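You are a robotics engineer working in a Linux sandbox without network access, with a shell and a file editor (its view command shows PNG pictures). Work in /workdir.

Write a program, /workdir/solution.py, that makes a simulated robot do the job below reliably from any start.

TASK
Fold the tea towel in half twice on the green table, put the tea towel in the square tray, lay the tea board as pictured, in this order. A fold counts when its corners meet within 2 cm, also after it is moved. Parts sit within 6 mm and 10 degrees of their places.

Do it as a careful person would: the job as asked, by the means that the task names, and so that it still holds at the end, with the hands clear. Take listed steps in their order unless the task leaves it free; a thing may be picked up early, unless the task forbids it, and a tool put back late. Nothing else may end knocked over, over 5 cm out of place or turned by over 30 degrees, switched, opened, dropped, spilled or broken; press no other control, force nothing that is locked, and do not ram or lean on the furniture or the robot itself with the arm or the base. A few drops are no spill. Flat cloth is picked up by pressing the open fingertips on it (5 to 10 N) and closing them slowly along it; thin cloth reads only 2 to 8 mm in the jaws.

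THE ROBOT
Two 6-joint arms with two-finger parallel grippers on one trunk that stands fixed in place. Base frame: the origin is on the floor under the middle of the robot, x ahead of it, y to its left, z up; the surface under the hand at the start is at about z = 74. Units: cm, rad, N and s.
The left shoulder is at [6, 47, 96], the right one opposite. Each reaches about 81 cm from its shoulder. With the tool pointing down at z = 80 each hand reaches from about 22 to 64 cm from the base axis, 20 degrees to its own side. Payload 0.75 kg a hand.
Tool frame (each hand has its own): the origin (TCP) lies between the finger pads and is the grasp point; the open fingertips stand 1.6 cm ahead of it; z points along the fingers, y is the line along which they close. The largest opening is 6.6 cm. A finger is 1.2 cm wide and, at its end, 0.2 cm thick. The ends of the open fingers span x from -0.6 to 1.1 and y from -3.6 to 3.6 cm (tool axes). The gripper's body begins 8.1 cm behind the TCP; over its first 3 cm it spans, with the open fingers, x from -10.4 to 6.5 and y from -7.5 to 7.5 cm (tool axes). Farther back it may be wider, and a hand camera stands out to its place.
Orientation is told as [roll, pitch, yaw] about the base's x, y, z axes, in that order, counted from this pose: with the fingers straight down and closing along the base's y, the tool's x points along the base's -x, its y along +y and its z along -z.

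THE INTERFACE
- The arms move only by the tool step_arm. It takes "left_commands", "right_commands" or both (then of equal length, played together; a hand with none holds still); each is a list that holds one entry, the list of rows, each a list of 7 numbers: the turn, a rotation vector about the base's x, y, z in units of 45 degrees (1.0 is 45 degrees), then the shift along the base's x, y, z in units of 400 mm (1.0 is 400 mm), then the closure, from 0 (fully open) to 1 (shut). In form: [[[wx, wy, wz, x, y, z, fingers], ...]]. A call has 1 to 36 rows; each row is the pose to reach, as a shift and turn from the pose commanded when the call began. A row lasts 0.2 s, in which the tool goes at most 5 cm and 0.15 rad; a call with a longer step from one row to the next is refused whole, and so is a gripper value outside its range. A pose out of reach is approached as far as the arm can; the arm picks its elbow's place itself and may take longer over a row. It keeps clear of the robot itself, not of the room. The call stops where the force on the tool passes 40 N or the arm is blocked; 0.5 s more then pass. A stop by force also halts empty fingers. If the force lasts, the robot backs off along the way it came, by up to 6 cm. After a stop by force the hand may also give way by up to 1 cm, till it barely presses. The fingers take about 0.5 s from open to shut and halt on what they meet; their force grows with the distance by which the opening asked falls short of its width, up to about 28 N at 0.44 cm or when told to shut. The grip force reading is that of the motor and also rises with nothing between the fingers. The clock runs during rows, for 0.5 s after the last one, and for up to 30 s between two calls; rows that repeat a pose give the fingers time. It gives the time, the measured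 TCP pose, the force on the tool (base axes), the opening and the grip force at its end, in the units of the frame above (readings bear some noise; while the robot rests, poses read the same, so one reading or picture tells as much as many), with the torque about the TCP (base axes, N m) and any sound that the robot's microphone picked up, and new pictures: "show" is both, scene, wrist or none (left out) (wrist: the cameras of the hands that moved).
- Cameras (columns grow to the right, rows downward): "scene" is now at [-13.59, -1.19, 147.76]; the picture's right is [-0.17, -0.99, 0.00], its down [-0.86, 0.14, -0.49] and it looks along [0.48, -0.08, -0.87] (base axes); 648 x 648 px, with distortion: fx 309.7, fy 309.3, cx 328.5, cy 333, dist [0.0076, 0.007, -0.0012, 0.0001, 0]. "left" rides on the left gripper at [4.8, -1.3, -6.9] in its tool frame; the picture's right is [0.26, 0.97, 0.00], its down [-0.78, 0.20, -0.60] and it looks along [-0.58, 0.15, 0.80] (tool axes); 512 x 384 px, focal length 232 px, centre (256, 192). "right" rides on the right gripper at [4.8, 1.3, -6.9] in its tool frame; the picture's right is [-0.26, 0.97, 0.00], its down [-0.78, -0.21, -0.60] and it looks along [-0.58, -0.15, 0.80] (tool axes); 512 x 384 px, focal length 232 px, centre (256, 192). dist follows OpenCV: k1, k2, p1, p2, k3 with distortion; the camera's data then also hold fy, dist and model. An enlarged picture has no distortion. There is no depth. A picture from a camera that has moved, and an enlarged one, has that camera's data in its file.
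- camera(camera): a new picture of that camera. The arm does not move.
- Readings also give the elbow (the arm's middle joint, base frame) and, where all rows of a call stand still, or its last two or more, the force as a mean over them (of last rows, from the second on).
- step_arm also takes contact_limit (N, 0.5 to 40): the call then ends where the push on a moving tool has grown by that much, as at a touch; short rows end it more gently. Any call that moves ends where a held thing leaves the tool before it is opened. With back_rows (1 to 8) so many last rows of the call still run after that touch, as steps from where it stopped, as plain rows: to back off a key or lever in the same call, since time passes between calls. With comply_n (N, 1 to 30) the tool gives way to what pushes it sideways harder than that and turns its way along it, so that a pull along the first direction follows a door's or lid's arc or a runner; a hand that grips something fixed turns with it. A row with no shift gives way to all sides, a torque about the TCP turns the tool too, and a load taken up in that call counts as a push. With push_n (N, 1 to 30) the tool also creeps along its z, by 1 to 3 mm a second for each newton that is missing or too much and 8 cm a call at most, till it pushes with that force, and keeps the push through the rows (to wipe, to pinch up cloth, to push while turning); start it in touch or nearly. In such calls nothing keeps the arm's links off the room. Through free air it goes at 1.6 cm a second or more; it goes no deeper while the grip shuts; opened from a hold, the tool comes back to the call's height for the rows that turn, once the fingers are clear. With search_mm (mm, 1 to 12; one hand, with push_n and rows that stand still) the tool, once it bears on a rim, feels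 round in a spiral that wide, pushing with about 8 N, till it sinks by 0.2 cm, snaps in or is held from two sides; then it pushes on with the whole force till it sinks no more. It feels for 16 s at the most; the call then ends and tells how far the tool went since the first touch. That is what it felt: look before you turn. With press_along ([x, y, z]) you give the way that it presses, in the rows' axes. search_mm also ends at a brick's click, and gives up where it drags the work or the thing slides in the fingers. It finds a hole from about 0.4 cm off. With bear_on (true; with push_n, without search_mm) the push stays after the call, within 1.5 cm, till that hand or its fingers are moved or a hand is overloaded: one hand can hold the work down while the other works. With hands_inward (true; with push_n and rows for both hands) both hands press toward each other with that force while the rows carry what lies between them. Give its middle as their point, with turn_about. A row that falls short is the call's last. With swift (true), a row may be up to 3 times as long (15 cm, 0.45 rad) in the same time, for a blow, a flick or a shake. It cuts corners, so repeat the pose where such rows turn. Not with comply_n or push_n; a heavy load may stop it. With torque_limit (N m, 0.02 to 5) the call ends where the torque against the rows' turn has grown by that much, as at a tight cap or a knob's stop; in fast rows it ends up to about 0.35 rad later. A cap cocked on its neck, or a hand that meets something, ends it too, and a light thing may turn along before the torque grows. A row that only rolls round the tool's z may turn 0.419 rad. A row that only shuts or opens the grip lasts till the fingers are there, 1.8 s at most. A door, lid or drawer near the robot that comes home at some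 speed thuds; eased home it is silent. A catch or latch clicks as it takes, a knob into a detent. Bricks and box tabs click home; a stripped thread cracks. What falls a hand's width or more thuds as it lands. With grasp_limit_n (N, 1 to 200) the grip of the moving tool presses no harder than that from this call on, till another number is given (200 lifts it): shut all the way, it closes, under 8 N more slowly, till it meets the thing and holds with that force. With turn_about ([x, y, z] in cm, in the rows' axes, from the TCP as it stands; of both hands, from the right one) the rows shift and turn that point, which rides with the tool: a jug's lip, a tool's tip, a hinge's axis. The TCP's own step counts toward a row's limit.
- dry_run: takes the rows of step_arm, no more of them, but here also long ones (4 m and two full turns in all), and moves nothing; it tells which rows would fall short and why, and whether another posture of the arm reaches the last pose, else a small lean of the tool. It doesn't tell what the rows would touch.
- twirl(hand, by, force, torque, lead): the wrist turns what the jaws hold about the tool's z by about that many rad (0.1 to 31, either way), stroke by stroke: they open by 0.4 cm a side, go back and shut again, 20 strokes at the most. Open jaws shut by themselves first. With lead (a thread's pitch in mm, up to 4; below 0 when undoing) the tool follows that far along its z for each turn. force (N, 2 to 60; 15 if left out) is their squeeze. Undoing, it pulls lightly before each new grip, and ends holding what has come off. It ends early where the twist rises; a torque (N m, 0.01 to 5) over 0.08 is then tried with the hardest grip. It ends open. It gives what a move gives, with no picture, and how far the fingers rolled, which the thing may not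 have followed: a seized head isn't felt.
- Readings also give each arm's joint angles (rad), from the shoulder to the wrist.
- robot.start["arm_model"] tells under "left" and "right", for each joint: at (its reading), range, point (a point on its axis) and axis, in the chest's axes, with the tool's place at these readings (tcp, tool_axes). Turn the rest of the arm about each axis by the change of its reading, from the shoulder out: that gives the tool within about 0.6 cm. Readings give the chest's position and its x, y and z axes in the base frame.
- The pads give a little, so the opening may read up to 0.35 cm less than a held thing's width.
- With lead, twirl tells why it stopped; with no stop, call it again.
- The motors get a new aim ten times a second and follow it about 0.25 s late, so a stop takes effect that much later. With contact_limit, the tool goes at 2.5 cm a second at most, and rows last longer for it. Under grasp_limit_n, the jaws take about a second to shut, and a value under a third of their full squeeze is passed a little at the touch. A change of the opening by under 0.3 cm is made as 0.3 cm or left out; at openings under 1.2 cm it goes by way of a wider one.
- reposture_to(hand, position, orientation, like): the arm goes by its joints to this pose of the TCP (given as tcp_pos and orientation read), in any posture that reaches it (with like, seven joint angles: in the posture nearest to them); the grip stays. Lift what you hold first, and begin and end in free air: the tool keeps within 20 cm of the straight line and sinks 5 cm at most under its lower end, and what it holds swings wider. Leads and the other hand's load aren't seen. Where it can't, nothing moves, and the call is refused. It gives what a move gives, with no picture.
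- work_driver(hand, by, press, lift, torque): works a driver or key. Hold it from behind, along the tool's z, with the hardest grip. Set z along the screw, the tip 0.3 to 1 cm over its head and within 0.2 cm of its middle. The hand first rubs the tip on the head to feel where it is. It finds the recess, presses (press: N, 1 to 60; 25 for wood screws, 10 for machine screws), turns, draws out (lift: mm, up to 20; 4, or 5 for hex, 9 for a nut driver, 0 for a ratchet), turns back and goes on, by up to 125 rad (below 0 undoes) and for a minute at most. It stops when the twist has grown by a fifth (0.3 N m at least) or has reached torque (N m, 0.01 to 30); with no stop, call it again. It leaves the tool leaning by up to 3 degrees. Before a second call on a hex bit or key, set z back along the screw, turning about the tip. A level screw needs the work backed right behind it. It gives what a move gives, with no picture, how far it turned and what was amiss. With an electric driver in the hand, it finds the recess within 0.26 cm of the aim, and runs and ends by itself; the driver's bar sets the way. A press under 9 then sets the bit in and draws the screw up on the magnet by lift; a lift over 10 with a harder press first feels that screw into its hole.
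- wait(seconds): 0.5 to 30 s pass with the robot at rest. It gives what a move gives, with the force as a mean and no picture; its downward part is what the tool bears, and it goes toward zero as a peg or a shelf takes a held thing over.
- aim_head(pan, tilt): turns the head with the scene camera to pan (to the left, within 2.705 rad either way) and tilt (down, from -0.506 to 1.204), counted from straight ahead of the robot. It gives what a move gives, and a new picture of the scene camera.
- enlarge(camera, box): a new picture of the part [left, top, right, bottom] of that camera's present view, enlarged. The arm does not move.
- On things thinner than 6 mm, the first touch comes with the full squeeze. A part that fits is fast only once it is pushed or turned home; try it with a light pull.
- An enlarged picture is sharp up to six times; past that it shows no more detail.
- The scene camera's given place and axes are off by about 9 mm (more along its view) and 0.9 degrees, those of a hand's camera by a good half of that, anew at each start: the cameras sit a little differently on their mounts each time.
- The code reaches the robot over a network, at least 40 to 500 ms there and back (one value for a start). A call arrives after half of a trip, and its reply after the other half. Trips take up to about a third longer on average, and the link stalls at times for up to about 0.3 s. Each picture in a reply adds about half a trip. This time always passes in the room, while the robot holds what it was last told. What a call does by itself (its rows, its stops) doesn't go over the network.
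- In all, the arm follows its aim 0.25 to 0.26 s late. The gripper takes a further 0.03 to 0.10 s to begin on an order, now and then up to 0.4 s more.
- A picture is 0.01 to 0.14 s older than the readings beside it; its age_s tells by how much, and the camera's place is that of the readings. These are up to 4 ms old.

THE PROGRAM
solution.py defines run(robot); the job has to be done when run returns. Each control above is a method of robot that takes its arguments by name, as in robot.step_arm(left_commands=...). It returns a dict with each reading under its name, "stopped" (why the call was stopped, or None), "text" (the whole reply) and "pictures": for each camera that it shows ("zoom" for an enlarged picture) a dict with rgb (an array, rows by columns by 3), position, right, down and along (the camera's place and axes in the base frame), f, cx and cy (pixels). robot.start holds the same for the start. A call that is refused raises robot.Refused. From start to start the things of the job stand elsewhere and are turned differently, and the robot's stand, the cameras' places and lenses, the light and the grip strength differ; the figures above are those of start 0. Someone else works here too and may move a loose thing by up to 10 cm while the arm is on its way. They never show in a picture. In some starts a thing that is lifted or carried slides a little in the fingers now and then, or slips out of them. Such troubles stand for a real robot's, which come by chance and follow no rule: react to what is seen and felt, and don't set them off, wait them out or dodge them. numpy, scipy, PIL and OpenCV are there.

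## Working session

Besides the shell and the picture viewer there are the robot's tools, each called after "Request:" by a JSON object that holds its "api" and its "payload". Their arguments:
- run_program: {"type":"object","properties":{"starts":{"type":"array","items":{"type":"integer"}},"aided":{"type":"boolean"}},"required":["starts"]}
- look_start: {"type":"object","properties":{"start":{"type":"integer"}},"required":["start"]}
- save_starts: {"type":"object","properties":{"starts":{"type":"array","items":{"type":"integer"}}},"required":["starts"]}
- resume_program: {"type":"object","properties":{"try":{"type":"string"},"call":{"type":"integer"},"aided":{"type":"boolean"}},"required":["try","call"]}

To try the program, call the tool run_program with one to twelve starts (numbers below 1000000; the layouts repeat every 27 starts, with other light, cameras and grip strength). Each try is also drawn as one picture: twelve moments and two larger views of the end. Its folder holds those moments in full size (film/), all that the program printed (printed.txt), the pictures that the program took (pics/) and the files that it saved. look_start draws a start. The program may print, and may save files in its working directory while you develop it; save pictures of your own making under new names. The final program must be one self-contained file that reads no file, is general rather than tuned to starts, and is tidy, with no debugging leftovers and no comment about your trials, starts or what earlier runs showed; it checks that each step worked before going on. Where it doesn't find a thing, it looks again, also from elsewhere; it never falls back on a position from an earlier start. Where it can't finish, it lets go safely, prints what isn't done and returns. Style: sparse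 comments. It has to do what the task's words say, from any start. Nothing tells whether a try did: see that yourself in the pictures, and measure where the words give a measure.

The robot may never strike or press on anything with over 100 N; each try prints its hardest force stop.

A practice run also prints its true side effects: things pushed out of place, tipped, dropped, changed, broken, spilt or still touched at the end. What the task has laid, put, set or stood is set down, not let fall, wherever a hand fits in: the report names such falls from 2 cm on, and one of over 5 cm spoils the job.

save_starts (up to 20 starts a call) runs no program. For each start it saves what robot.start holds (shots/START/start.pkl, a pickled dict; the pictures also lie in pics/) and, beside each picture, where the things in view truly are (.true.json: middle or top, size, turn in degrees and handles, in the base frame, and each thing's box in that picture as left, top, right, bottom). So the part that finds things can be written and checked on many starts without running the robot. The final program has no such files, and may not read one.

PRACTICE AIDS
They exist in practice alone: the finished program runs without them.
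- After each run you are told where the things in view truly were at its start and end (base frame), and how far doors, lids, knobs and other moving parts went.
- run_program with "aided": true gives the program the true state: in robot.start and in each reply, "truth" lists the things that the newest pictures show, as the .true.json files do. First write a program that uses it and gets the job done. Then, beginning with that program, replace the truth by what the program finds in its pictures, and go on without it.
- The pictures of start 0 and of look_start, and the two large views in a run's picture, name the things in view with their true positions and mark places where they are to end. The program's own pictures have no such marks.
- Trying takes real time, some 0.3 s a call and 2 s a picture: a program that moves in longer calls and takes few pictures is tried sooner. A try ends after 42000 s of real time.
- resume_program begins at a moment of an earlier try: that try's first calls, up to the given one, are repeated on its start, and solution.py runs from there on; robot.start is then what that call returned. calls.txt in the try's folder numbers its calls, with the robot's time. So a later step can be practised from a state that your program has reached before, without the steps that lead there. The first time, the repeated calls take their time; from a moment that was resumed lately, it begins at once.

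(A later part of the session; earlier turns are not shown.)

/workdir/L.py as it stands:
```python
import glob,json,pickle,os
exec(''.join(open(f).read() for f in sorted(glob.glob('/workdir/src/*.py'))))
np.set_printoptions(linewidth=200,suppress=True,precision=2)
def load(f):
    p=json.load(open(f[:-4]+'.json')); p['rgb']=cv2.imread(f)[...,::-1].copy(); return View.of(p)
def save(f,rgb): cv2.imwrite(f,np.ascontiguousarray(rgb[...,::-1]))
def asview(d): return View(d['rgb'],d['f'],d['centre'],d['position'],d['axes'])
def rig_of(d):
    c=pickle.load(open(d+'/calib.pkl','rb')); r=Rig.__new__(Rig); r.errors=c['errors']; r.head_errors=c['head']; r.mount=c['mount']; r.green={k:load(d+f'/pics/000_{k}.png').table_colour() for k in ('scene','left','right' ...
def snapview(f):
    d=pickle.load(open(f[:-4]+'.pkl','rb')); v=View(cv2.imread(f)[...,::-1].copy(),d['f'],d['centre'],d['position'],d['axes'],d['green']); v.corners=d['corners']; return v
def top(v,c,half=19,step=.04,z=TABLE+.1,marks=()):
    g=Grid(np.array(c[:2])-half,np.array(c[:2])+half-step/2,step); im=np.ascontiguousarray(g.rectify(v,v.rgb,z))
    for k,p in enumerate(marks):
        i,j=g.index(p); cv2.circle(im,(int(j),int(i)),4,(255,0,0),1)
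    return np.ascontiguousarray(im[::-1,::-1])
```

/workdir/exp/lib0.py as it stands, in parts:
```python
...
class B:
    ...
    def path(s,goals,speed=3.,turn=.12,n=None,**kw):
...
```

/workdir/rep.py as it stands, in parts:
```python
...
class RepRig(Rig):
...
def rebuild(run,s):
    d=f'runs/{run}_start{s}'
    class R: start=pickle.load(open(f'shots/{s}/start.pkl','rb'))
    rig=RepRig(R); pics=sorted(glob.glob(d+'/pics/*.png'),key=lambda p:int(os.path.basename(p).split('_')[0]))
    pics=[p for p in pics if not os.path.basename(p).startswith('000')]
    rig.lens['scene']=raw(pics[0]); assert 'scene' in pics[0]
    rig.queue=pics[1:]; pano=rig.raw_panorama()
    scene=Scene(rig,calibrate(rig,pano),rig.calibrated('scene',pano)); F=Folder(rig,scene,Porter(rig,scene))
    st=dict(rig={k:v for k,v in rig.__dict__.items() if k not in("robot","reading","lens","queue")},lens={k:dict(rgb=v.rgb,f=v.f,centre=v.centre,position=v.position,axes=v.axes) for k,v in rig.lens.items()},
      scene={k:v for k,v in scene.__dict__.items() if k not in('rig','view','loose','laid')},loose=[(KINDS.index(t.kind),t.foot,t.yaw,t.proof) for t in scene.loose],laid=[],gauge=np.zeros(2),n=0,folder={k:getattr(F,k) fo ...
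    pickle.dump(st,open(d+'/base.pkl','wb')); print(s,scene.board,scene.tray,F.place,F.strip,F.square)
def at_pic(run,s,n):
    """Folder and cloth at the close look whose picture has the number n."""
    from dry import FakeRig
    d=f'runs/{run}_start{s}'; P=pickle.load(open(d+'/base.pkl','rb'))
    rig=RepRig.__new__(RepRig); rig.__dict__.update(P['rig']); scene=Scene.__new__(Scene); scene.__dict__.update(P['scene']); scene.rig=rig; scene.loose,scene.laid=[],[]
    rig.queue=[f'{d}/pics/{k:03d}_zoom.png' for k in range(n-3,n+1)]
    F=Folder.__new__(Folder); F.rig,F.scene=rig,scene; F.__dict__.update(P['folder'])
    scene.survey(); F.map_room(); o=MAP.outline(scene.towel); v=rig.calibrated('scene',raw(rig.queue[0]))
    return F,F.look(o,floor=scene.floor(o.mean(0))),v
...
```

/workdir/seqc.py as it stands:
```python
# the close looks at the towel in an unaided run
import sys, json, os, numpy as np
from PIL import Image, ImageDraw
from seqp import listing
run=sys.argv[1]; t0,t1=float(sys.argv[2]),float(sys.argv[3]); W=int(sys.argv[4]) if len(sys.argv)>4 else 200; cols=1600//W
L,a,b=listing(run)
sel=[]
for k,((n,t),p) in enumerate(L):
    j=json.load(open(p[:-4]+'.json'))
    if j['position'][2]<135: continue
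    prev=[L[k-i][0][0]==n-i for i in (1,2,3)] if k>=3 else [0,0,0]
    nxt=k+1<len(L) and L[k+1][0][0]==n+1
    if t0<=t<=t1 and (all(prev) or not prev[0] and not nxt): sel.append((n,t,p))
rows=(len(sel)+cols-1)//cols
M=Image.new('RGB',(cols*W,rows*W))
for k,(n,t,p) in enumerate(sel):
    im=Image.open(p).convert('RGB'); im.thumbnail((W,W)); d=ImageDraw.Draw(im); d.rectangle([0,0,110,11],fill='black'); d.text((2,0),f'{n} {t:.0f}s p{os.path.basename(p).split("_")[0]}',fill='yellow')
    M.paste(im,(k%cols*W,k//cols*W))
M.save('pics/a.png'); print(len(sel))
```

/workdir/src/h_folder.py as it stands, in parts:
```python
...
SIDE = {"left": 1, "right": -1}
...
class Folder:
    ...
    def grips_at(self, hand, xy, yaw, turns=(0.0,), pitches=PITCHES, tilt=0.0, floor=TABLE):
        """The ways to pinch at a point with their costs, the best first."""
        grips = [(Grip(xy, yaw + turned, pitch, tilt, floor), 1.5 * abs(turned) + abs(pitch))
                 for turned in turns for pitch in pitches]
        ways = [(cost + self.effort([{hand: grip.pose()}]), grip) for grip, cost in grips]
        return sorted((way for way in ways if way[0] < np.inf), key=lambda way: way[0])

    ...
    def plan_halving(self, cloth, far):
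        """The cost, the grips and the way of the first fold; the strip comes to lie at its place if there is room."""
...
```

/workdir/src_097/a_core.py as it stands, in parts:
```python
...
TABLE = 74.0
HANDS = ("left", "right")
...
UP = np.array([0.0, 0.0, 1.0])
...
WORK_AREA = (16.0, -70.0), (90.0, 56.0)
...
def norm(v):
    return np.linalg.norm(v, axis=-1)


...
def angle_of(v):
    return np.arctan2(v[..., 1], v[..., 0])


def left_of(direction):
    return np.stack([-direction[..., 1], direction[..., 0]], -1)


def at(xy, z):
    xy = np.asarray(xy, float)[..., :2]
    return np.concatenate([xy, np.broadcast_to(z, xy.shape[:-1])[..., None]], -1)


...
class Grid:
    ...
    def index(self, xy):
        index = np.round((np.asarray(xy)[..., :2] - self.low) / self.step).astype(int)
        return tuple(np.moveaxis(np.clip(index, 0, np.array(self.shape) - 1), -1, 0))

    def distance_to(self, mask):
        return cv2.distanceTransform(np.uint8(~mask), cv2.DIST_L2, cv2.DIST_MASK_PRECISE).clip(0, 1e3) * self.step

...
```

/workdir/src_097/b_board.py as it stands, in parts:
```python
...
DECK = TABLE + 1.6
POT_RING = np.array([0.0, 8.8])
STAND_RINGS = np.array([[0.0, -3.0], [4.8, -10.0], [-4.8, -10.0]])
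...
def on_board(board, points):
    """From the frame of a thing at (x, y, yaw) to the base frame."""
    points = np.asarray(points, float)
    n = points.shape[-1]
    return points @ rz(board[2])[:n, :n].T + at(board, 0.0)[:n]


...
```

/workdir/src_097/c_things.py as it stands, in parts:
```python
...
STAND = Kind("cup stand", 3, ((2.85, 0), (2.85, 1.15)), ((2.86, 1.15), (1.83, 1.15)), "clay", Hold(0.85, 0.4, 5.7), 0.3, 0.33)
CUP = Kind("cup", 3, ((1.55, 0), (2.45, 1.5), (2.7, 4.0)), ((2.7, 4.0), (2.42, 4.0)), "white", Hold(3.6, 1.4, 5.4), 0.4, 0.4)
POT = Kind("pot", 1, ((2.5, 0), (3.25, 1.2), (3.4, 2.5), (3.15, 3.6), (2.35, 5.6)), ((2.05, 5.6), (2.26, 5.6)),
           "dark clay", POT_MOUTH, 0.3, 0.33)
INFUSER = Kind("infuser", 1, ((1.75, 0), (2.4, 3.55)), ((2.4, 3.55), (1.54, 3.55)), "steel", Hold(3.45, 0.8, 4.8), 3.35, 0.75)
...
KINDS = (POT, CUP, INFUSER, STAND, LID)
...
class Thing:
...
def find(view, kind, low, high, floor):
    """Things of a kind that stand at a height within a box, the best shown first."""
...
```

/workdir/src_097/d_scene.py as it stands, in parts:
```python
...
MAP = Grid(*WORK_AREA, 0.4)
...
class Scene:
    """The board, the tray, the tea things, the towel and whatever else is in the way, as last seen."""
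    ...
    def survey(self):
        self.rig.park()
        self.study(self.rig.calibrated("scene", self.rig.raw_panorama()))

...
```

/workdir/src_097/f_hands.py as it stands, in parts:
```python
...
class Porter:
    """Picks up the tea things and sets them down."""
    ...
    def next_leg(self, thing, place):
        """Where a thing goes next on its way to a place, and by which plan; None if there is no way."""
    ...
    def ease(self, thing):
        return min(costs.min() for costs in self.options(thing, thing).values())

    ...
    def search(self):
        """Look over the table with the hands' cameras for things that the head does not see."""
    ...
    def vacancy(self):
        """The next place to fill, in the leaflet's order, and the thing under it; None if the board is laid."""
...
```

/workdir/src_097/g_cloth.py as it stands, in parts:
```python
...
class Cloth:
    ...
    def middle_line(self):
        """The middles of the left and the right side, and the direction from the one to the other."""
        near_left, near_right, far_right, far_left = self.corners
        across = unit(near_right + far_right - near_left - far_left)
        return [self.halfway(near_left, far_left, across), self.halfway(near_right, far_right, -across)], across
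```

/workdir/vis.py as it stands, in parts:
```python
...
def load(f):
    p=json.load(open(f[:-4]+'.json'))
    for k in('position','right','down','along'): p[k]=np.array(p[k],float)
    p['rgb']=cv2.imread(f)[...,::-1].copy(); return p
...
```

```bash
cd /workdir; python - <<'E'
import numpy as np
D={156:[[59.9,44.8,75.2],[60.2,43.9,74.6],[61.1,45.2,74.6],[60.3,45.3,74.8]],157:[[65.5,26.0,75.7],[65.1,25.9,75.1],[64.9,25.7,74.6],[64.7,24.9,76.9]],
159:[[63.7,21.4,74.6],[63.1,22.0,74.7],[62.8,22.1,75.2],[61.3,20.0,75.1]],160:[[64.7,27.7,75.4],[65.2,27.4,74.6],[65.2,27.6,74.7],[65.0,27.6,75.0]],
161:[[64.1,43.7,75.3],[64.0,43.1,74.6],[64.3,43.7,74.7],[64.1,43.8,74.8]],162:[[62.2,33.0,75.7],[61.6,32.2,74.6],[62.6,33.3,74.6],[62.4,33.0,75.4]],
163:[[63.1,22.0,75.3],[62.2,23.0,74.6],[63.6,23.1,74.6],[63.3,22.0,75.0]],164:[[60.8,40.5,75.1],[61.4,40.4,74.6],[61.6,40.3,74.7],[61.2,40.3,74.9]],165:[[63.3,39.4,75.1],[63.2,39.4,74.6],[63.1,39.9,74.7],[63.5,39.9,75.0]]}
for s,c in D.items():
    c=np.array(c); print(s,'3D %.2f flat %.2f'%(np.linalg.norm(c[:,None]-c,axis=-1).max(),np.linalg.norm(c[:,None,:2]-c[:,:2],axis=-1).max()))
E
python seqp.py runs/097_start162 930 1080 all 200; cp pics/a.png pics/b.png; python seqc.py runs/097_start158 0 2500 133; cat src/d_scene.py
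```

```text
156 3D 1.58 flat 1.58
157 3D 2.44 flat 1.36
159 3D 2.82 flat 2.78
160 3D 0.99 flat 0.58
161 3D 0.93 flat 0.71
162 3D 1.49 flat 1.49
163 3D 1.54 flat 1.49
164 3D 0.92 flat 0.82
165 3D 0.71 flat 0.58
274 274
45
84


# ---------------------------------------------------------------- what stands where

TRAY_SIZE = np.array([21.5, 21.5])
TRAY_FLOOR, TRAY_RIM, BOARD_RIM = TABLE + 0.5, TABLE + 3.0, TABLE + 2.2
SQUARE = np.array([[1.0, 1.0], [-1.0, 1.0], [-1.0, -1.0], [1.0, -1.0]]) / 2
FOLDING_SIZE = np.array([36.0, 33.0])
MAP = Grid(*WORK_AREA, 0.4)
OWN_BODY = 82.3 * (MAP.xy[..., 0] < 18.3)


def within(place, size, xy):
    return np.all(np.abs((xy[..., :2] - place[:2]) @ rz(place[2])[:2, :2]) <= size / 2, -1)


def enclosing_box(points):
    """Place (x, y, yaw) and size of the least rectangle round some points, with its shorter side first."""
    centre, size, degrees = cv2.minAreaRect(np.float32(points))
    return np.append(centre, np.radians(degrees + 90 * (size[0] > size[1]))), np.sort(size)


def wooden_box(view, size):
    grid = Grid(*WORK_AREA, 0.15)
    wood = grown(shrunk(grid.rectify(view, view.tones["wood"], TABLE + 1.3) > 0.5, 1), 1)
    broad = grown(shrunk(ndimage.binary_fill_holes(grown(wood, 3)), 17), 22)
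    for part in (wood & broad, wood):
        labels, _ = ndimage.label(grown(part, 3))
        for label in np.flatnonzero(np.bincount(labels[part]) * grid.step ** 2 > 100):
            place, sides = enclosing_box(grid.outline(part & (labels == label)))
            if np.all((sides > size - 1.5) & (sides < size + 3.5)):
                return place
    return None


def edge_colours(view, board):
    """The colours of a band along the board's edge."""
    xy = Grid(-BOARD_SIZE / 2 - 0.4, BOARD_SIZE / 2 + 0.4, 0.2).xy
    band = xy[~within(np.zeros(3), BOARD_SIZE - 2.6, xy)]
    return sample(view.levels, view.project(at(on_board(board, band), BOARD_RIM))[None])[0]


def towel_patch(view, grid, others, ground, z):
    """The cells that the towel covers: its checks, and the white between them."""
    cloth, blue, navy, lit = (ground & (grid.rectify(view, view.tones[tone] * ~others, z) > 0.5)
                              for tone in ("cloth", "blue", "navy", "lit"))
    checked = np.min([grid.ring_mean(mask, 0, 4.5) for mask in (navy, blue & ~navy & lit, cloth & ~blue)], 0)
    if checked.max() < 0.07:
        return np.zeros(grid.shape, bool)
    speck = 0.25 / grid.step
    near = grid.distance_to(grown(shrunk(blue, speck), speck)) < 2.2
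    labels, _ = ndimage.label(near & shrunk(grown(cloth, speck), speck))
    totals = np.bincount(labels[checked > checked.max() / 2])
    return ndimage.binary_fill_holes(labels == 1 + np.argmax(totals[1:]))


class Scene:
    """The board, the tray, the tea things, the towel and whatever else is in the way, as last seen."""

    def __init__(self, rig, board, view):
        self.rig, self.board, self.tray = rig, board, None
        self.board_box, self.board_edge = wooden_box(view, BOARD_SIZE), edge_colours(view, board)
        self.loose, self.laid = [], []
        self.study(view)

    def survey(self):
        self.rig.park()
        self.study(self.rig.calibrated("scene", self.rig.raw_panorama()))

    def study(self, view):
        self.view = view
        self.follow_board(view)
        tray = wooden_box(view, TRAY_SIZE)
        self.tray = self.tray if tray is None else tray
        if self.tray is None:
            raise Trouble("the tray is not in sight")
        self.loose = []
        known = self.spot(view, *WORK_AREA)
        self.ground = self.table_top(view)
        self.towel = towel_patch(view, MAP, known, self.ground, TABLE + 0.3)
        for place, size, top in ((self.board, BOARD_SIZE, BOARD_RIM), (self.tray, TRAY_SIZE, TRAY_RIM)):
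            box = on_board(place, SQUARE * (size + 0.6))
            known |= fill_hull(np.zeros(known.shape, np.uint8), view.project(np.r_[at(box, TABLE), at(box, top)])) > 0
        self.map_clutter(view, known)

    def follow_board(self, view):
        """Move the board and what is laid on it to where its edge looks as it did at first."""
        def misfit(board):
            return np.minimum(norm(edge_colours(view, board) - self.board_edge), 0.4).mean()

        board, box = self.board, wooden_box(view, BOARD_SIZE)
        if box is not None and self.board_box is not None:
            turned = wrap(2 * (box[2] - self.board_box[2])) / 2
            moved = np.append(on_board(np.append(box[:2], turned), board[:2] - self.board_box[:2]), board[2] + turned)
            board = min(board, moved, key=misfit)
        for size in 0.3 * 0.6 ** np.arange(6):
            board = min((board + size * np.array(step) for step in product((0, -1, 1), (0, -1, 1), (0, -0.07, 0.07))), key=misfit)
        if norm((board - self.board) * [1, 1, 12]) > 0.07:
            motion = np.append(board[:2], board[2] - self.board[2])
            for thing in self.laid:
                thing.foot, thing.yaw = on_board(motion, thing.foot - at(self.board, 0.0)), thing.yaw + motion[2]
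            self.board, self.board_box = board, box

    def missing(self, kind):
        return kind.count - sum(thing.kind is kind for thing in self.loose + self.laid)

    def pixels_of_things(self, view):
        pixels = np.zeros(view.rgb.shape[:2], bool)
        for thing in self.laid + self.loose:
            pixels |= silhouette(view, thing) > 0
        return pixels

    def spot(self, view, low, high):
        """Add the things that a view shows and that are not known yet; gives the pixels of all known ones."""
        known = self.pixels_of_things(view)
        found = [thing for kind in KINDS if self.missing(kind) for thing in find(view, kind, low, high, TABLE)]
        for thing in found:
            thing.proof -= 0.15 * (thing.kind is LID)
        for thing in sorted(found, key=lambda thing: -thing.proof):
            pixels = silhouette(view, thing) > 0
            if thing.proof > 0.6 and self.missing(thing.kind) and known[pixels].mean() < 0.5:
                rim = thing.kind.to_rim
                raised = at(view.on_plane(view.project(thing.foot + rim), DECK + rim[2]), DECK)
                if within(self.board, BOARD_SIZE, raised):
                    thing.foot = raised
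                self.loose.append(thing)
                known |= pixels
        return grown(known, 3)

    def table_top(self, view):
        green = shrunk(MAP.rectify(view, view.tones["green"] * view.tones["lit"], TABLE) > 0.5, 2)
        labels, _ = ndimage.label(green)
        green &= np.bincount(labels[green], minlength=labels.max() + 1)[labels] > 300
        top = np.argwhere(grown(green, 2) | within(self.board, BOARD_SIZE, MAP.xy))[:, ::-1]
        return fill_hull(np.zeros(MAP.shape, np.uint8), top) > 0

    def front_edge(self, y):
        column = MAP.index([0, y])[1]
        return MAP.xy[np.argmax(self.ground[:, column]), column, 0]

    def map_clutter(self, view, known):
        """The heights of unknown things, as far as their silhouettes allow."""
        strange = np.float32(grown(shrunk((view.tones["green"] == 0) & ~known, 2), 2))
        column = shrunk(self.ground, 3) & (MAP.rectify(view, view.tones["seen"], TABLE) > 0.5)
        rise = np.zeros(MAP.shape)
        for height in np.arange(0.3, 16):
            column &= MAP.rectify(view, 1 - strange, TABLE + height) < 0.5
            rise += column
        self.clutter = TABLE + np.where(grown(self.towel, 2), 0, np.where(rise > 15, 30, np.minimum(rise, 8)))

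    def floor(self, xy):
        if within(self.board, BOARD_SIZE, xy):
            return DECK
        return TRAY_FLOOR if within(self.tray, TRAY_SIZE, xy) else TABLE

    def heights(self, without=(), towel=4.0):
        heights = TABLE + self.towel * np.minimum(0.5 + MAP.distance_to(~self.towel), towel)
        heights = np.max([heights, self.clutter, OWN_BODY], 0)
        for place, size, rim, floor in ((self.board, BOARD_SIZE, BOARD_RIM, DECK),
                                        (self.tray, TRAY_SIZE, TRAY_RIM, TRAY_FLOOR)):
            level = np.where(within(place, size - 1.8, MAP.xy), floor, rim)
            heights = np.maximum(heights, level * within(place, size, MAP.xy))
        for thing in self.loose + self.laid:
            if thing not in without:
                heights = np.maximum(heights, np.maximum(body_heights(thing), limb_heights(thing)))
        return heights

    def folding_place(self):
        """The middle of the patch of table that suits both hands best and needs the least clearing."""
        window = tuple(int(side / MAP.step) | 1 for side in FOLDING_SIZE[::-1])
        blocked = (self.heights(self.loose, towel=0) > TABLE) | ~self.ground
        cost = 300 * (1 - cv2.blur(np.float32(~blocked), window, borderType=cv2.BORDER_CONSTANT))
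        cost += 0.2 * np.abs(MAP.xy[..., 0] - 44) + 0.1 * np.abs(MAP.xy[..., 1])
        for thing in self.loose:
            cost += 0.5 * within(at(thing.foot, 0.0), FOLDING_SIZE + 2 * thing.kind.span, MAP.xy)
        return MAP.peak(-cv2.GaussianBlur(cost, (0, 0), 1.5))


def body_heights(thing):
    radii, heights = np.array(thing.kind.outline[::-1]).T
    widest = np.argmax(radii) + 1
    distance = norm(MAP.xy - thing.foot[:2])
    return (thing.foot[2] + np.interp(distance, radii[:widest], heights[:widest])) * (distance < radii.max())


def limb_heights(thing):
    limbs = thing.kind is POT and within(np.append(thing.foot[:2], thing.yaw), np.array([13.0, 1.2]), MAP.xy)
    return (thing.foot[2] + 5.3) * limbs * np.ones(MAP.shape)
```

View /workdir/runs/097_start162/film.png

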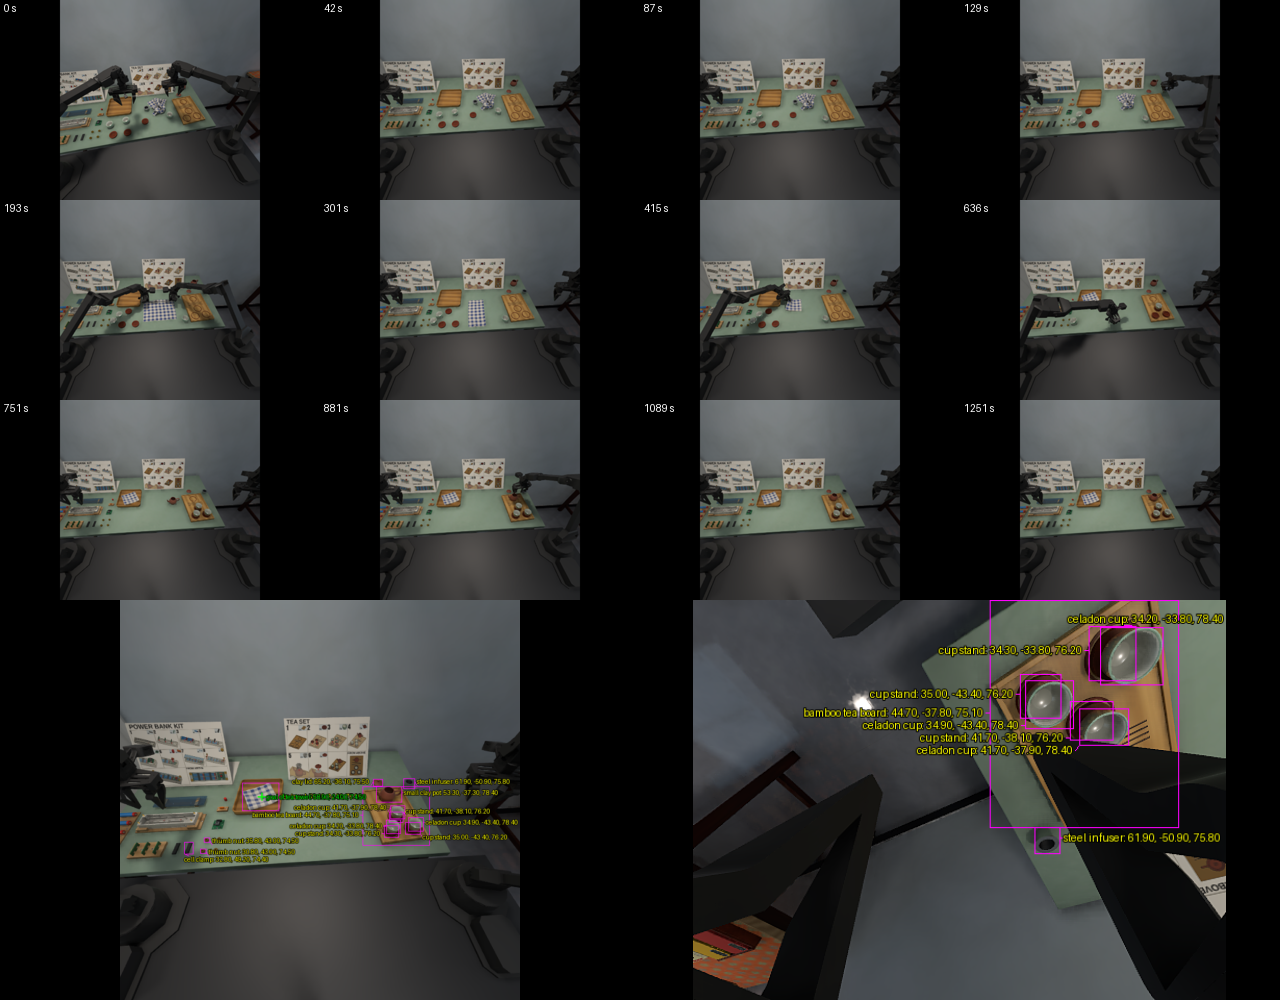

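View /workdir/pics/b.png

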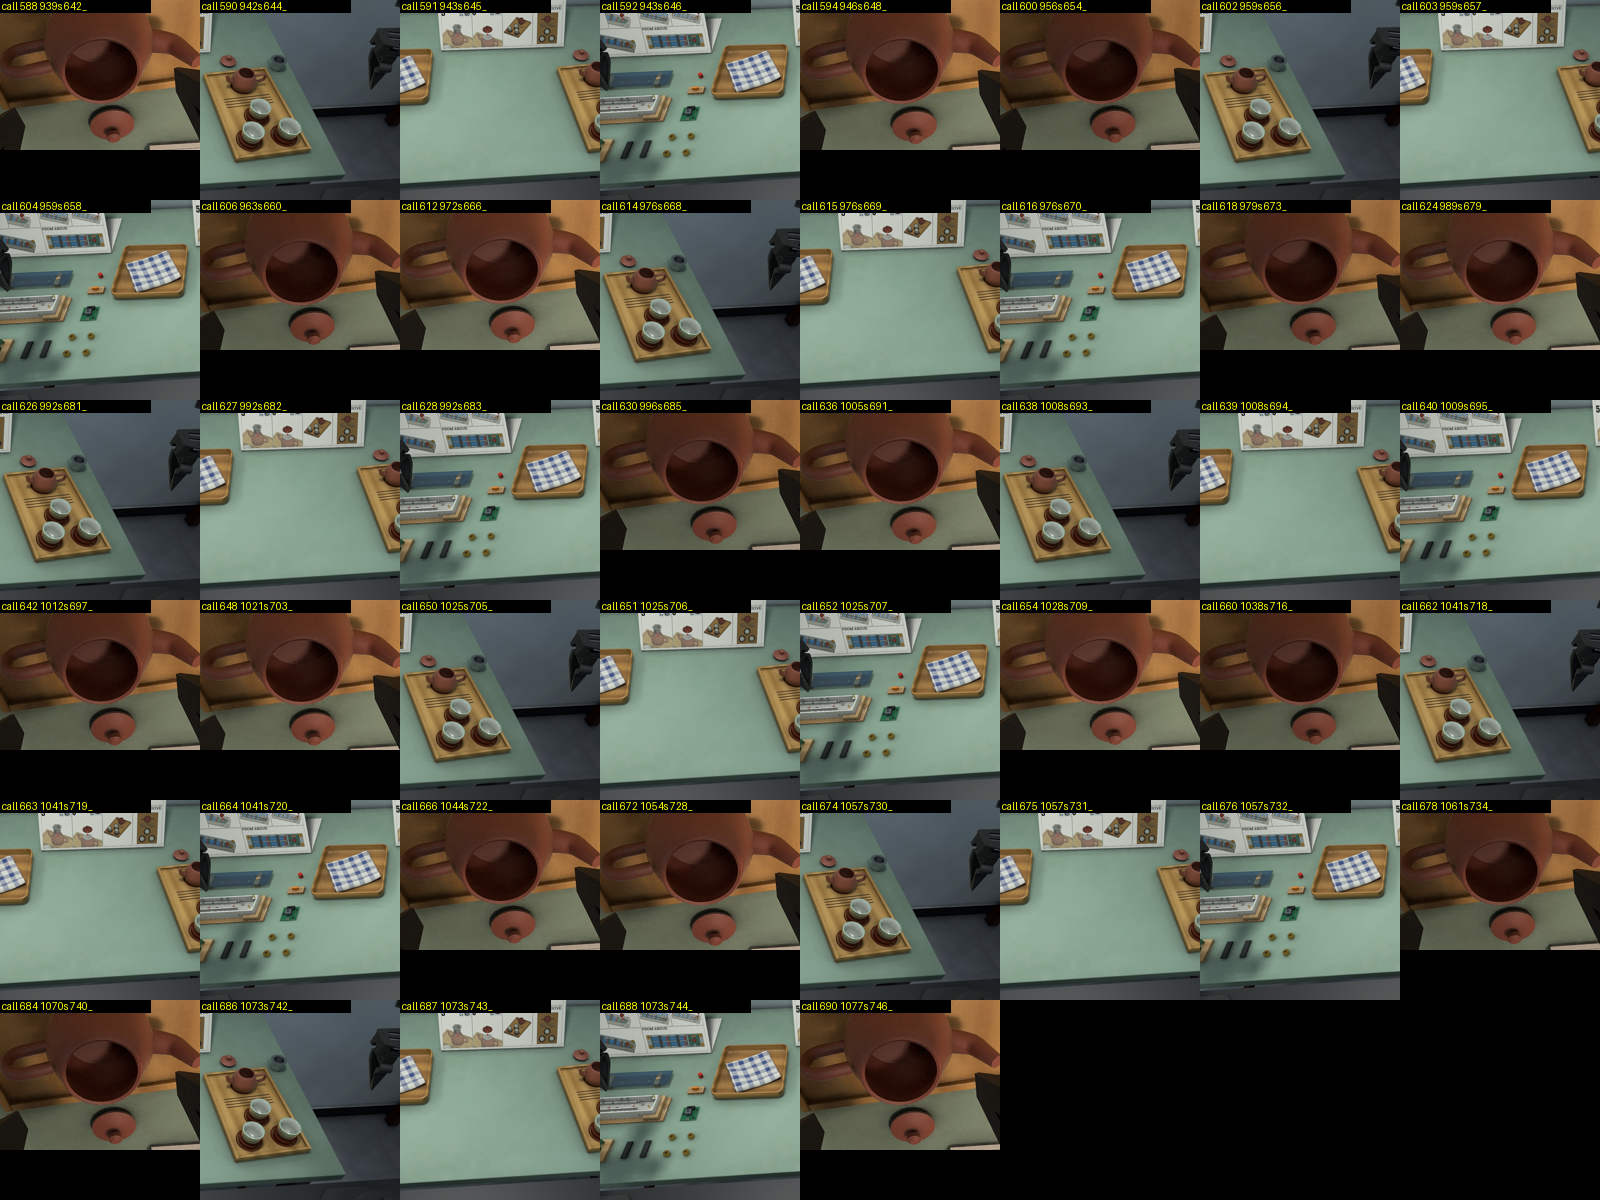

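View /workdir/pics/a.png

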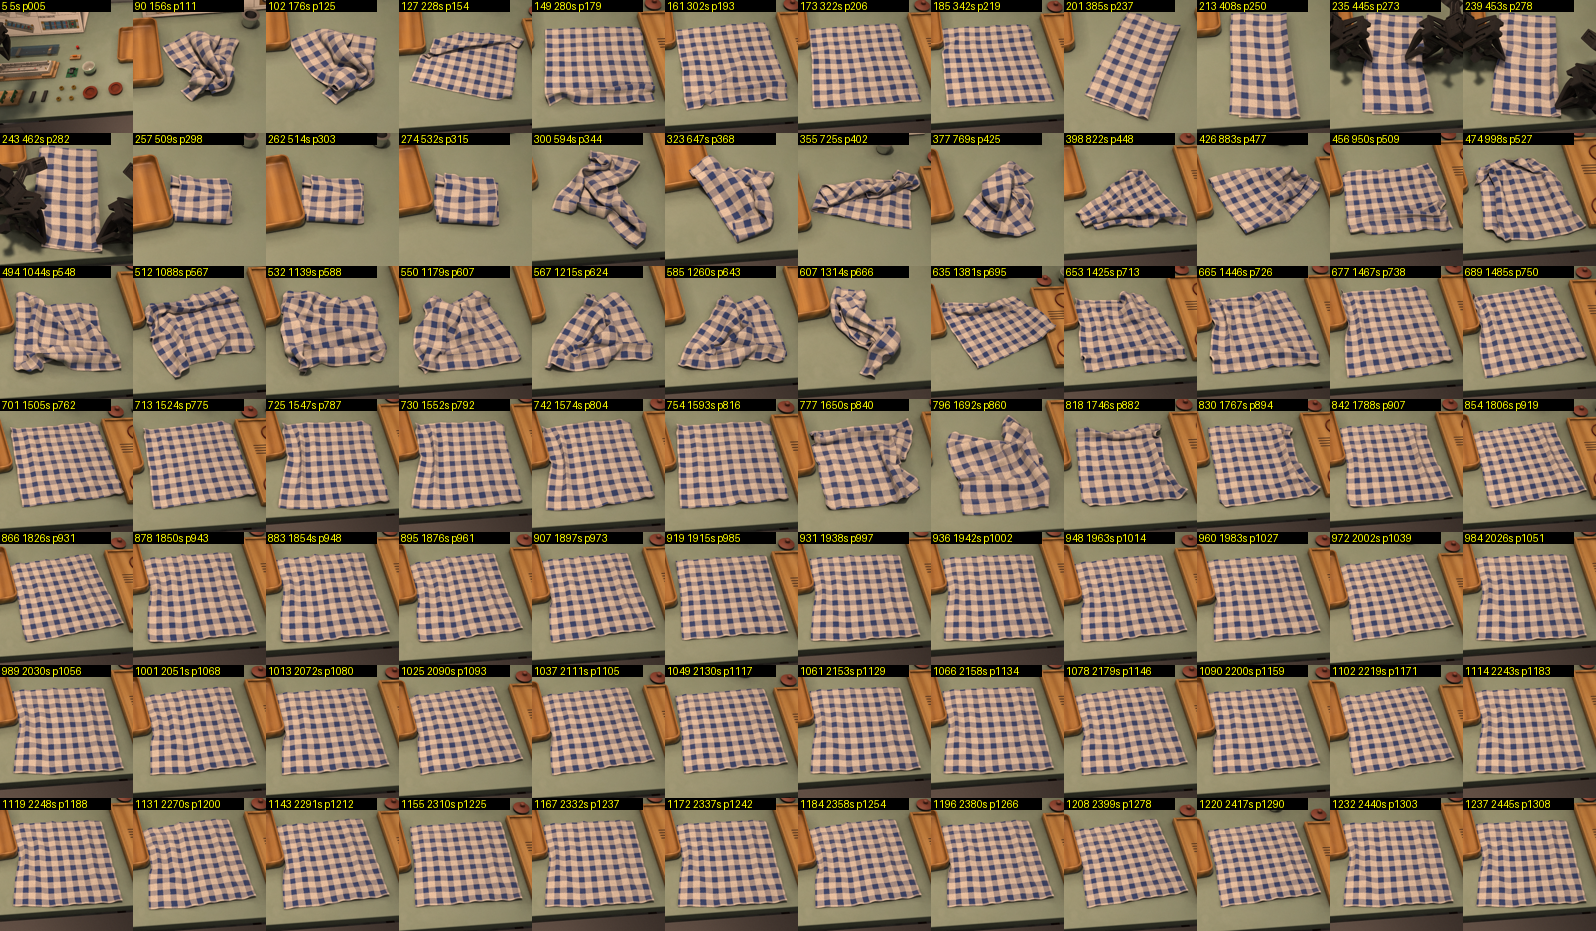

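Request:
{"api": "save_starts", "payload": {"starts": [157,158,159,162]}}

```text
shots/157: start.pkl, pics/000_scene.true.json, pics/000_right.true.json, pics/000_left.true.json
shots/158: start.pkl, pics/000_scene.true.json, pics/000_right.true.json, pics/000_left.true.json
shots/159: start.pkl, pics/000_scene.true.json, pics/000_right.true.json, pics/000_left.true.json
shots/162: start.pkl, pics/000_scene.true.json, pics/000_right.true.json, pics/000_left.true.json
```

```bash
cd /workdir; md5sum solution.py runs/097_start165/solution.py; python names.py solution.py; grep -n "open(\|pickle\|truth" solution.py | grep -v is_open; cat runs/097_start15[79]/printed.txt
```

```text
8441d1813db86b76693a2e6b80620ff8  solution.py
8441d1813db86b76693a2e6b80620ff8  runs/097_start165/solution.py
unused defs ['run']
unused globals ['run']
unknown attrs []
```

```bash
cd /workdir; (timeout 120 python rep.py 097 162 & timeout 120 python rep.py 097 158; wait); sed -n 588,602p runs/097_start162/calls.txt; ls runs/097_start162/pics | grep png | sed -n 640,660p | tr '\n' ' '; cat > d52.py <<'E'
from rep import *
d='runs/097_start162'; P=pickle.load(open(d+'/base.pkl','rb'))
rig=RepRig.__new__(RepRig); rig.__dict__.update(P['rig']); scene=Scene.__new__(Scene); scene.__dict__.update(P['scene']); scene.rig=rig; scene.loose=[]
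b=scene.board
scene.laid=[Thing(STAND,r) for r in at(on_board(b,STAND_RINGS),DECK)]; scene.laid+=[Thing(CUP,s.foot+0.8*UP) for s in scene.laid]+[Thing(POT,at(on_board(b,POT_RING),DECK),b[2])]
rig.queue=[f'{d}/pics/{k:03d}_zoom.png' for k in (644,645,646)]
scene.survey(); print([(t.kind.name,t.foot,round(t.proof,2)) for t in scene.loose], scene.board, WORK_AREA)
print([(t.foot,t.proof) for t in find(scene.view,INFUSER,*WORK_AREA,TABLE)])
Po=Porter(rig,scene)
for t in scene.loose: print(t.kind.name,Po.ease(t))
place,_=Po.vacancy(); print(place.kind.name,place.foot)
for t in scene.loose:
    if t.kind is place.kind: print(Po.next_leg(t,place))
print('gap to edge',MAP.distance_to(~scene.ground)[MAP.index(np.array([61.9,-50.9]))])
print([(t.kind.name,t.foot) for t in [Thing(KINDS[k],f,y,p) for k,f,y,p in P['loose']]])
E
timeout 100 python d52.py; cat src/c_things.py | sed -n 60,176p
```

```text
162 [ 44.34 -38.02   4.79] [59.18 24.16  1.55] [44.  -4.4] [40.85 -1.15] [44.97 -4.15]
158 [ 43.45 -47.57   4.68] [59.   5.2  1.6] [ 43.6 -20.8] [ 40.4  -15.05] [ 38.52 -12.05]
588 939.3 s enlarge
589 942.4 s step_arm
590 942.5 s enlarge
591 942.6 s enlarge
592 942.7 s enlarge
593 946.3 s step_arm
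594 946.4 s enlarge
595 950.1 s step_arm
596 950.2 s camera
597 953.1 s step_arm
598 953.1 s camera
599 955.7 s step_arm
600 955.8 s enlarge
601 958.9 s step_arm
602 959.0 s enlarge
[('lid', array([ 65.12, -36.48,  74.  ]), np.float64(0.78))] [ 44.34 -38.02   4.79] ((16.0, -70.0), (90.0, 56.0))
[(array([ 35.4 , -35.08,  74.  ]), np.float64(0.4305555555555556)), (array([ 43.16, -39.36,  74.  ]), np.float64(0.4097222222222222))]
lid 0.46615460869972325
infuser [ 53.11 -37.32  77.8 ]
gap to edge 5.6
[('pot', array([ 75.6, -44. ,  74. ])), ('cup stand', array([37.88,  1.76, 74.  ])), ('cup stand', array([30.16, 26.68, 74.  ])), ('cup stand', array([30.2 , 16.04, 74.  ])), ('infuser', array([50.48, -0.68, 74.  ])), ('cup', array([40.56, 17.28, 74.  ])), ('cup', array([ 39.32, -19.92,  74.  ])), ('cup', array([38.68, 29.72, 74.  ])), ('lid', array([ 65.12, -36.48,  74.  ]))]
                       [5.9, 2.4, 0.4], [5.1, 1.95, 0.4], [3.4, 1.65, 0.4]]),
             np.array([[-3.4, 2.7, 0.8], [-4.6, 3.2, 0.65], [-5.2, 4.2, 0.45], [-5.55, 5.0, 0.35]]))
CIRCLE = heading(np.linspace(0, 2 * np.pi, 72, endpoint=False))


@dataclass(eq=False)
class Thing:
    kind: Kind
    foot: np.ndarray
    yaw: float = 0.0
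    proof: float = 0.0
    tilt: float = 0.0


def fill_hull(mask, pixels, value=1):
    hull = cv2.convexHull(np.round(np.reshape(pixels, (-1, 2))).astype(np.int32))
    cv2.fillConvexPoly(mask, hull, value)
    return mask


def silhouette(view, thing):
    mask = np.zeros(view.rgb.shape[:2], np.uint8)
    fill_hull(mask, view.project(thing.foot + np.vstack([at(r * CIRCLE, z) for r, z in thing.kind.outline])))
    for limb in POT_LIMBS if thing.kind is POT else ():
        points = thing.foot + at(limb[:, :1] * heading(thing.yaw), limb[:, 1])
        discs = view.project(points)[:, None] + (limb[:, 2] * view.pixels_per_cm(points))[:, None, None] * CIRCLE
        for k in range(len(limb) - 1):
            fill_hull(mask, discs[k:k + 2])
    return mask


def edges(view, grid, centre):
    """The products of the picture's slopes on the level plane through a point."""
    pixel = 1 / grid.step / view.pixels_per_cm(centre)
    blur = max(0.7, 0.6 * pixel)
    plane = cv2.GaussianBlur(grid.rectify(view, view.levels, centre[2]), (0, 0), blur)
    dx, dy = (slope * np.float32(np.hypot(blur, 1.2 * pixel)) for slope in np.gradient(plane, axis=(0, 1)))
    return np.stack([dx * dx, dx * dy, dy * dy]).sum(-1)


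def edge_votes(products, c, s):
    """How clearly edges show that run across the direction (c, s), from 0 to 1."""
    xx, xy, yy = products
    across = np.abs(c * c * xx + 2 * c * s * xy + s * s * yy)
    edge = np.maximum(np.sqrt(across) - 2 * np.sqrt(np.abs(xx + yy - across)), 0)
    return edge / (edge + 0.08)


def fit_rims(view, kind, guess, reach):
    """The foot near a guess at which a kind's rims show best, and the share of them that shows."""
    step, n = 0.04, int(reach / 0.04)
    half = n + int(max(kind.rims)[0] / step) + 3
    products = edges(view, Grid(guess[:2] - half * step, guess[:2] + (half + 0.5) * step, step), guess + kind.to_rim)
    votes = []
    for (radius, _), (c, s) in product(kind.rims, CIRCLE.tolist()):
        i, j = round(half - n + radius * c / step), round(half - n + radius * s / step)
        votes.append(edge_votes(products[:, i:i + 2 * n + 1, j:j + 2 * n + 1], c, s))
    score = cv2.GaussianBlur(np.mean(votes, 0), (0, 0), 1.0)
    i, j = np.unravel_index(np.argmax(score), score.shape)
    return guess + [(i - n) * step, (j - n) * step, 0], np.mean(np.array(votes)[:, i, j] > 0.25)


def fit_pose(view, kind, guess, reach):
    """Seen from close by, the rims also tell height and tilt: gives their centre, their slope and the share that shows."""
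    sight = guess + kind.to_rim - view.position
    sight = sight / sight[2]
    level = [fit_rims(view, kind, guess + rise * sight, reach) for rise in np.arange(-1.2, 1.21, 0.15)]
    rims, normals = np.vstack([radius * CIRCLE for radius, _ in kind.rims]), np.tile(CIRCLE, (len(kind.rims), 1))
    steps = np.random.default_rng(0).standard_normal((12, 200, 5)) * [0.12, 0.12, 0.25, 0.08, 0.08]
    fits = []
    for foot, _ in sorted(level, key=lambda fit: -fit[1])[:4]:
        centre = foot + kind.to_rim
        grid = Grid(centre[:2] - 4.5, centre[:2] + 4.5, 0.03)
        products, best = edges(view, grid, centre), np.zeros(5)
        for size, step in zip(np.geomspace(1, 0.08, len(steps)), steps):
            trials = best + size * step
            middles, slopes = centre + at(trials, 0.0) + trials[:, 2:3] * sight, trials[:, 3:]
            rises = slopes @ rims.T
            points = middles[:, None] + at(rims - rises[..., None] * slopes[:, None] / 2, rises)
            cells = (view.on_plane(view.project(points), centre[2])[..., :2] - grid.low) / grid.step
            votes = edge_votes([sample(image, cells[..., ::-1]) for image in products], *normals.T)
            good = np.argsort(0.3 * norm(slopes) ** 2 - votes.mean(1))[:8]
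            best = trials[good].mean(0)
        fits.append((votes[good].mean(), middles[good].mean(0), best[3:], np.mean(votes[good] > 0.25)))
    return max(fits, key=lambda fit: fit[0])[1:]


def pot_yaw(view, foot):
    pixel, pad = view.project(foot + 3 * UP), 9 * view.pixels_per_cm(foot)
    (left, top), (right, bottom) = np.maximum(pixel - pad, 0).astype(int), (pixel + pad).astype(int)
    part = View(view.rgb[top:bottom, left:right], view.f, view.centre - [left, top], view.position, view.axes)
    red, light, blue = np.moveaxis(view.levels[top:bottom, left:right], -1, 0)
    worth = np.clip((red + blue - 2 * light - 0.22) / 0.15, -1, 1) * (red - light > 0.2) - (red - light < 0.1)

    def best(yaws):
        return max(yaws, key=lambda yaw: (worth * silhouette(part, Thing(POT, foot, yaw))).sum())

    return best(best(np.radians(np.arange(0, 360, 5))) + np.radians(np.arange(-4, 5)))


def find(view, kind, low, high, floor):
    """Things of a kind that stand at a height within a box, the best shown first."""
    grid = Grid(np.subtract(low, 4), np.add(high, 4), 0.2)
    edge, height = kind.rims[0]
    face = grid.rectify(view, view.tones[kind.face], floor + height)
    match = grid.ring_mean(face, 0, edge - 0.25) - 0.65 * grid.ring_mean(face, edge + 0.3, edge + 1.0)
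    match = cv2.GaussianBlur(match, (0, 0), 1.5) * np.all((grid.xy >= low) & (grid.xy <= high), -1)
    found = []
    for _ in range(15):
        if match.max() < 0.4:
            break
        guess = at(grid.peak(match), floor)
        match[norm(grid.xy - guess[:2]) < 3.0] = 0
        foot, proof = fit_rims(view, kind, guess, 0.8)
        if proof > 0.4:
            found.append(Thing(kind, foot, pot_yaw(view, foot) if kind is POT else 0.0, proof))
    return sorted(found, key=lambda thing: -thing.proof)
```

```bash
cd /workdir; (timeout 100 python rep.py 097 157 & timeout 100 python rep.py 097 159; wait); ls runs/097_start162/pics | grep -E "^6(4[89]|5[0-4])" | tr '\n' ' '; cat > d53.py <<'E'
from rep import *
import sys
d='runs/097_start162'; P=pickle.load(open(d+'/base.pkl','rb'))
rig=RepRig.__new__(RepRig); rig.__dict__.update(P['rig']); scene=Scene.__new__(Scene); scene.__dict__.update(P['scene']); scene.rig=rig; scene.loose=[]
b=scene.board
scene.laid=[Thing(STAND,r) for r in at(on_board(b,STAND_RINGS),DECK)]; scene.laid+=[Thing(CUP,s.foot+0.8*UP) for s in scene.laid]+[Thing(POT,at(on_board(b,POT_RING),DECK),b[2])]
rig.queue=[f'{d}/pics/{k:03d}_zoom.png' for k in (644,645,646)]
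scene.survey(); Po=Porter(rig,scene); Po.fly=lambda *a:None
rig.queue=[p for p in sorted(glob.glob(d+'/pics/6[45]*_right.png')) if 648<int(os.path.basename(p)[:3])<654]; print(rig.queue)
Po.search(); place,_=Po.vacancy()
for t in scene.loose:
    print(t.kind.name,t.foot,round(t.proof,2),'ease',Po.ease(t),'clutter',scene.clutter[norm(MAP.xy-t.foot[:2])<5].max()-TABLE)
    if t.kind is place.kind: print(Po.next_leg(t,place))
E
timeout 60 python d53.py; cat > d54.py <<'E'
from rep import *
from seqp import listing
F,c,v=at_pic('097',158,1308); print('tray',F.scene.tray,'corners',np.round(c.corners,1).tolist(),'edge',F.edge)
for far in HANDS:
    middles,across=c.middle_line()
    ways={hand:F.grips_at(hand,middle+1.9*SIDE[hand]*across+(0.25-0.15*SIDE[far])*left_of(across),angle_of(-SIDE[far]*across),(0.0,-0.15,0.15)) for hand,middle in zip(HANDS,middles)}
    print(far,{h:len(w) for h,w in ways.items()},np.round(middles,1).tolist(),F.plan_halving(c,far)[0],flush=True)
E
timeout 60 python d54.py; python seqc.py runs/097_start157 0 2500 133; cp pics/a.png pics/b.png; python seqc.py runs/097_start159 0 2500 133
```

```text
157 [ 44.4  -48.36   4.72] [67.1  16.72  1.41] [ 44.  -10.4] [41.65 -5.9 ] [45.77 -2.9 ]
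159 [ 44.78 -42.39   1.55] [59.1  11.95  1.59] [ 44.  -15.2] [41.25 -9.45] [39.37 -9.45]
648_zoom.json 648_zoom.png 650_right.json 650_right.png 652_right.json 652_right.png 654_zoom.json 654_zoom.png ['runs/097_start162/pics/650_right.png', 'runs/097_start162/pics/652_right.png']
lid [ 65.12 -36.48  74.  ] 0.78 ease 0.46615460869972325 clutter 0.0
infuser [ 61.52 -51.12  74.  ] 0.94 ease inf clutter 30.0
None
tray [51.2   4.41  1.69] corners [[25.9, -5.0], [25.8, -32.7], [53.8, -34.6], [54.2, -8.5]] edge 24.39999999999997
left {'left': 0, 'right': 24} [[40.4, -7.4], [39.5, -33.7]] inf
right {'left': 0, 'right': 30} [[40.4, -7.4], [39.5, -33.7]] inf
56
73
```

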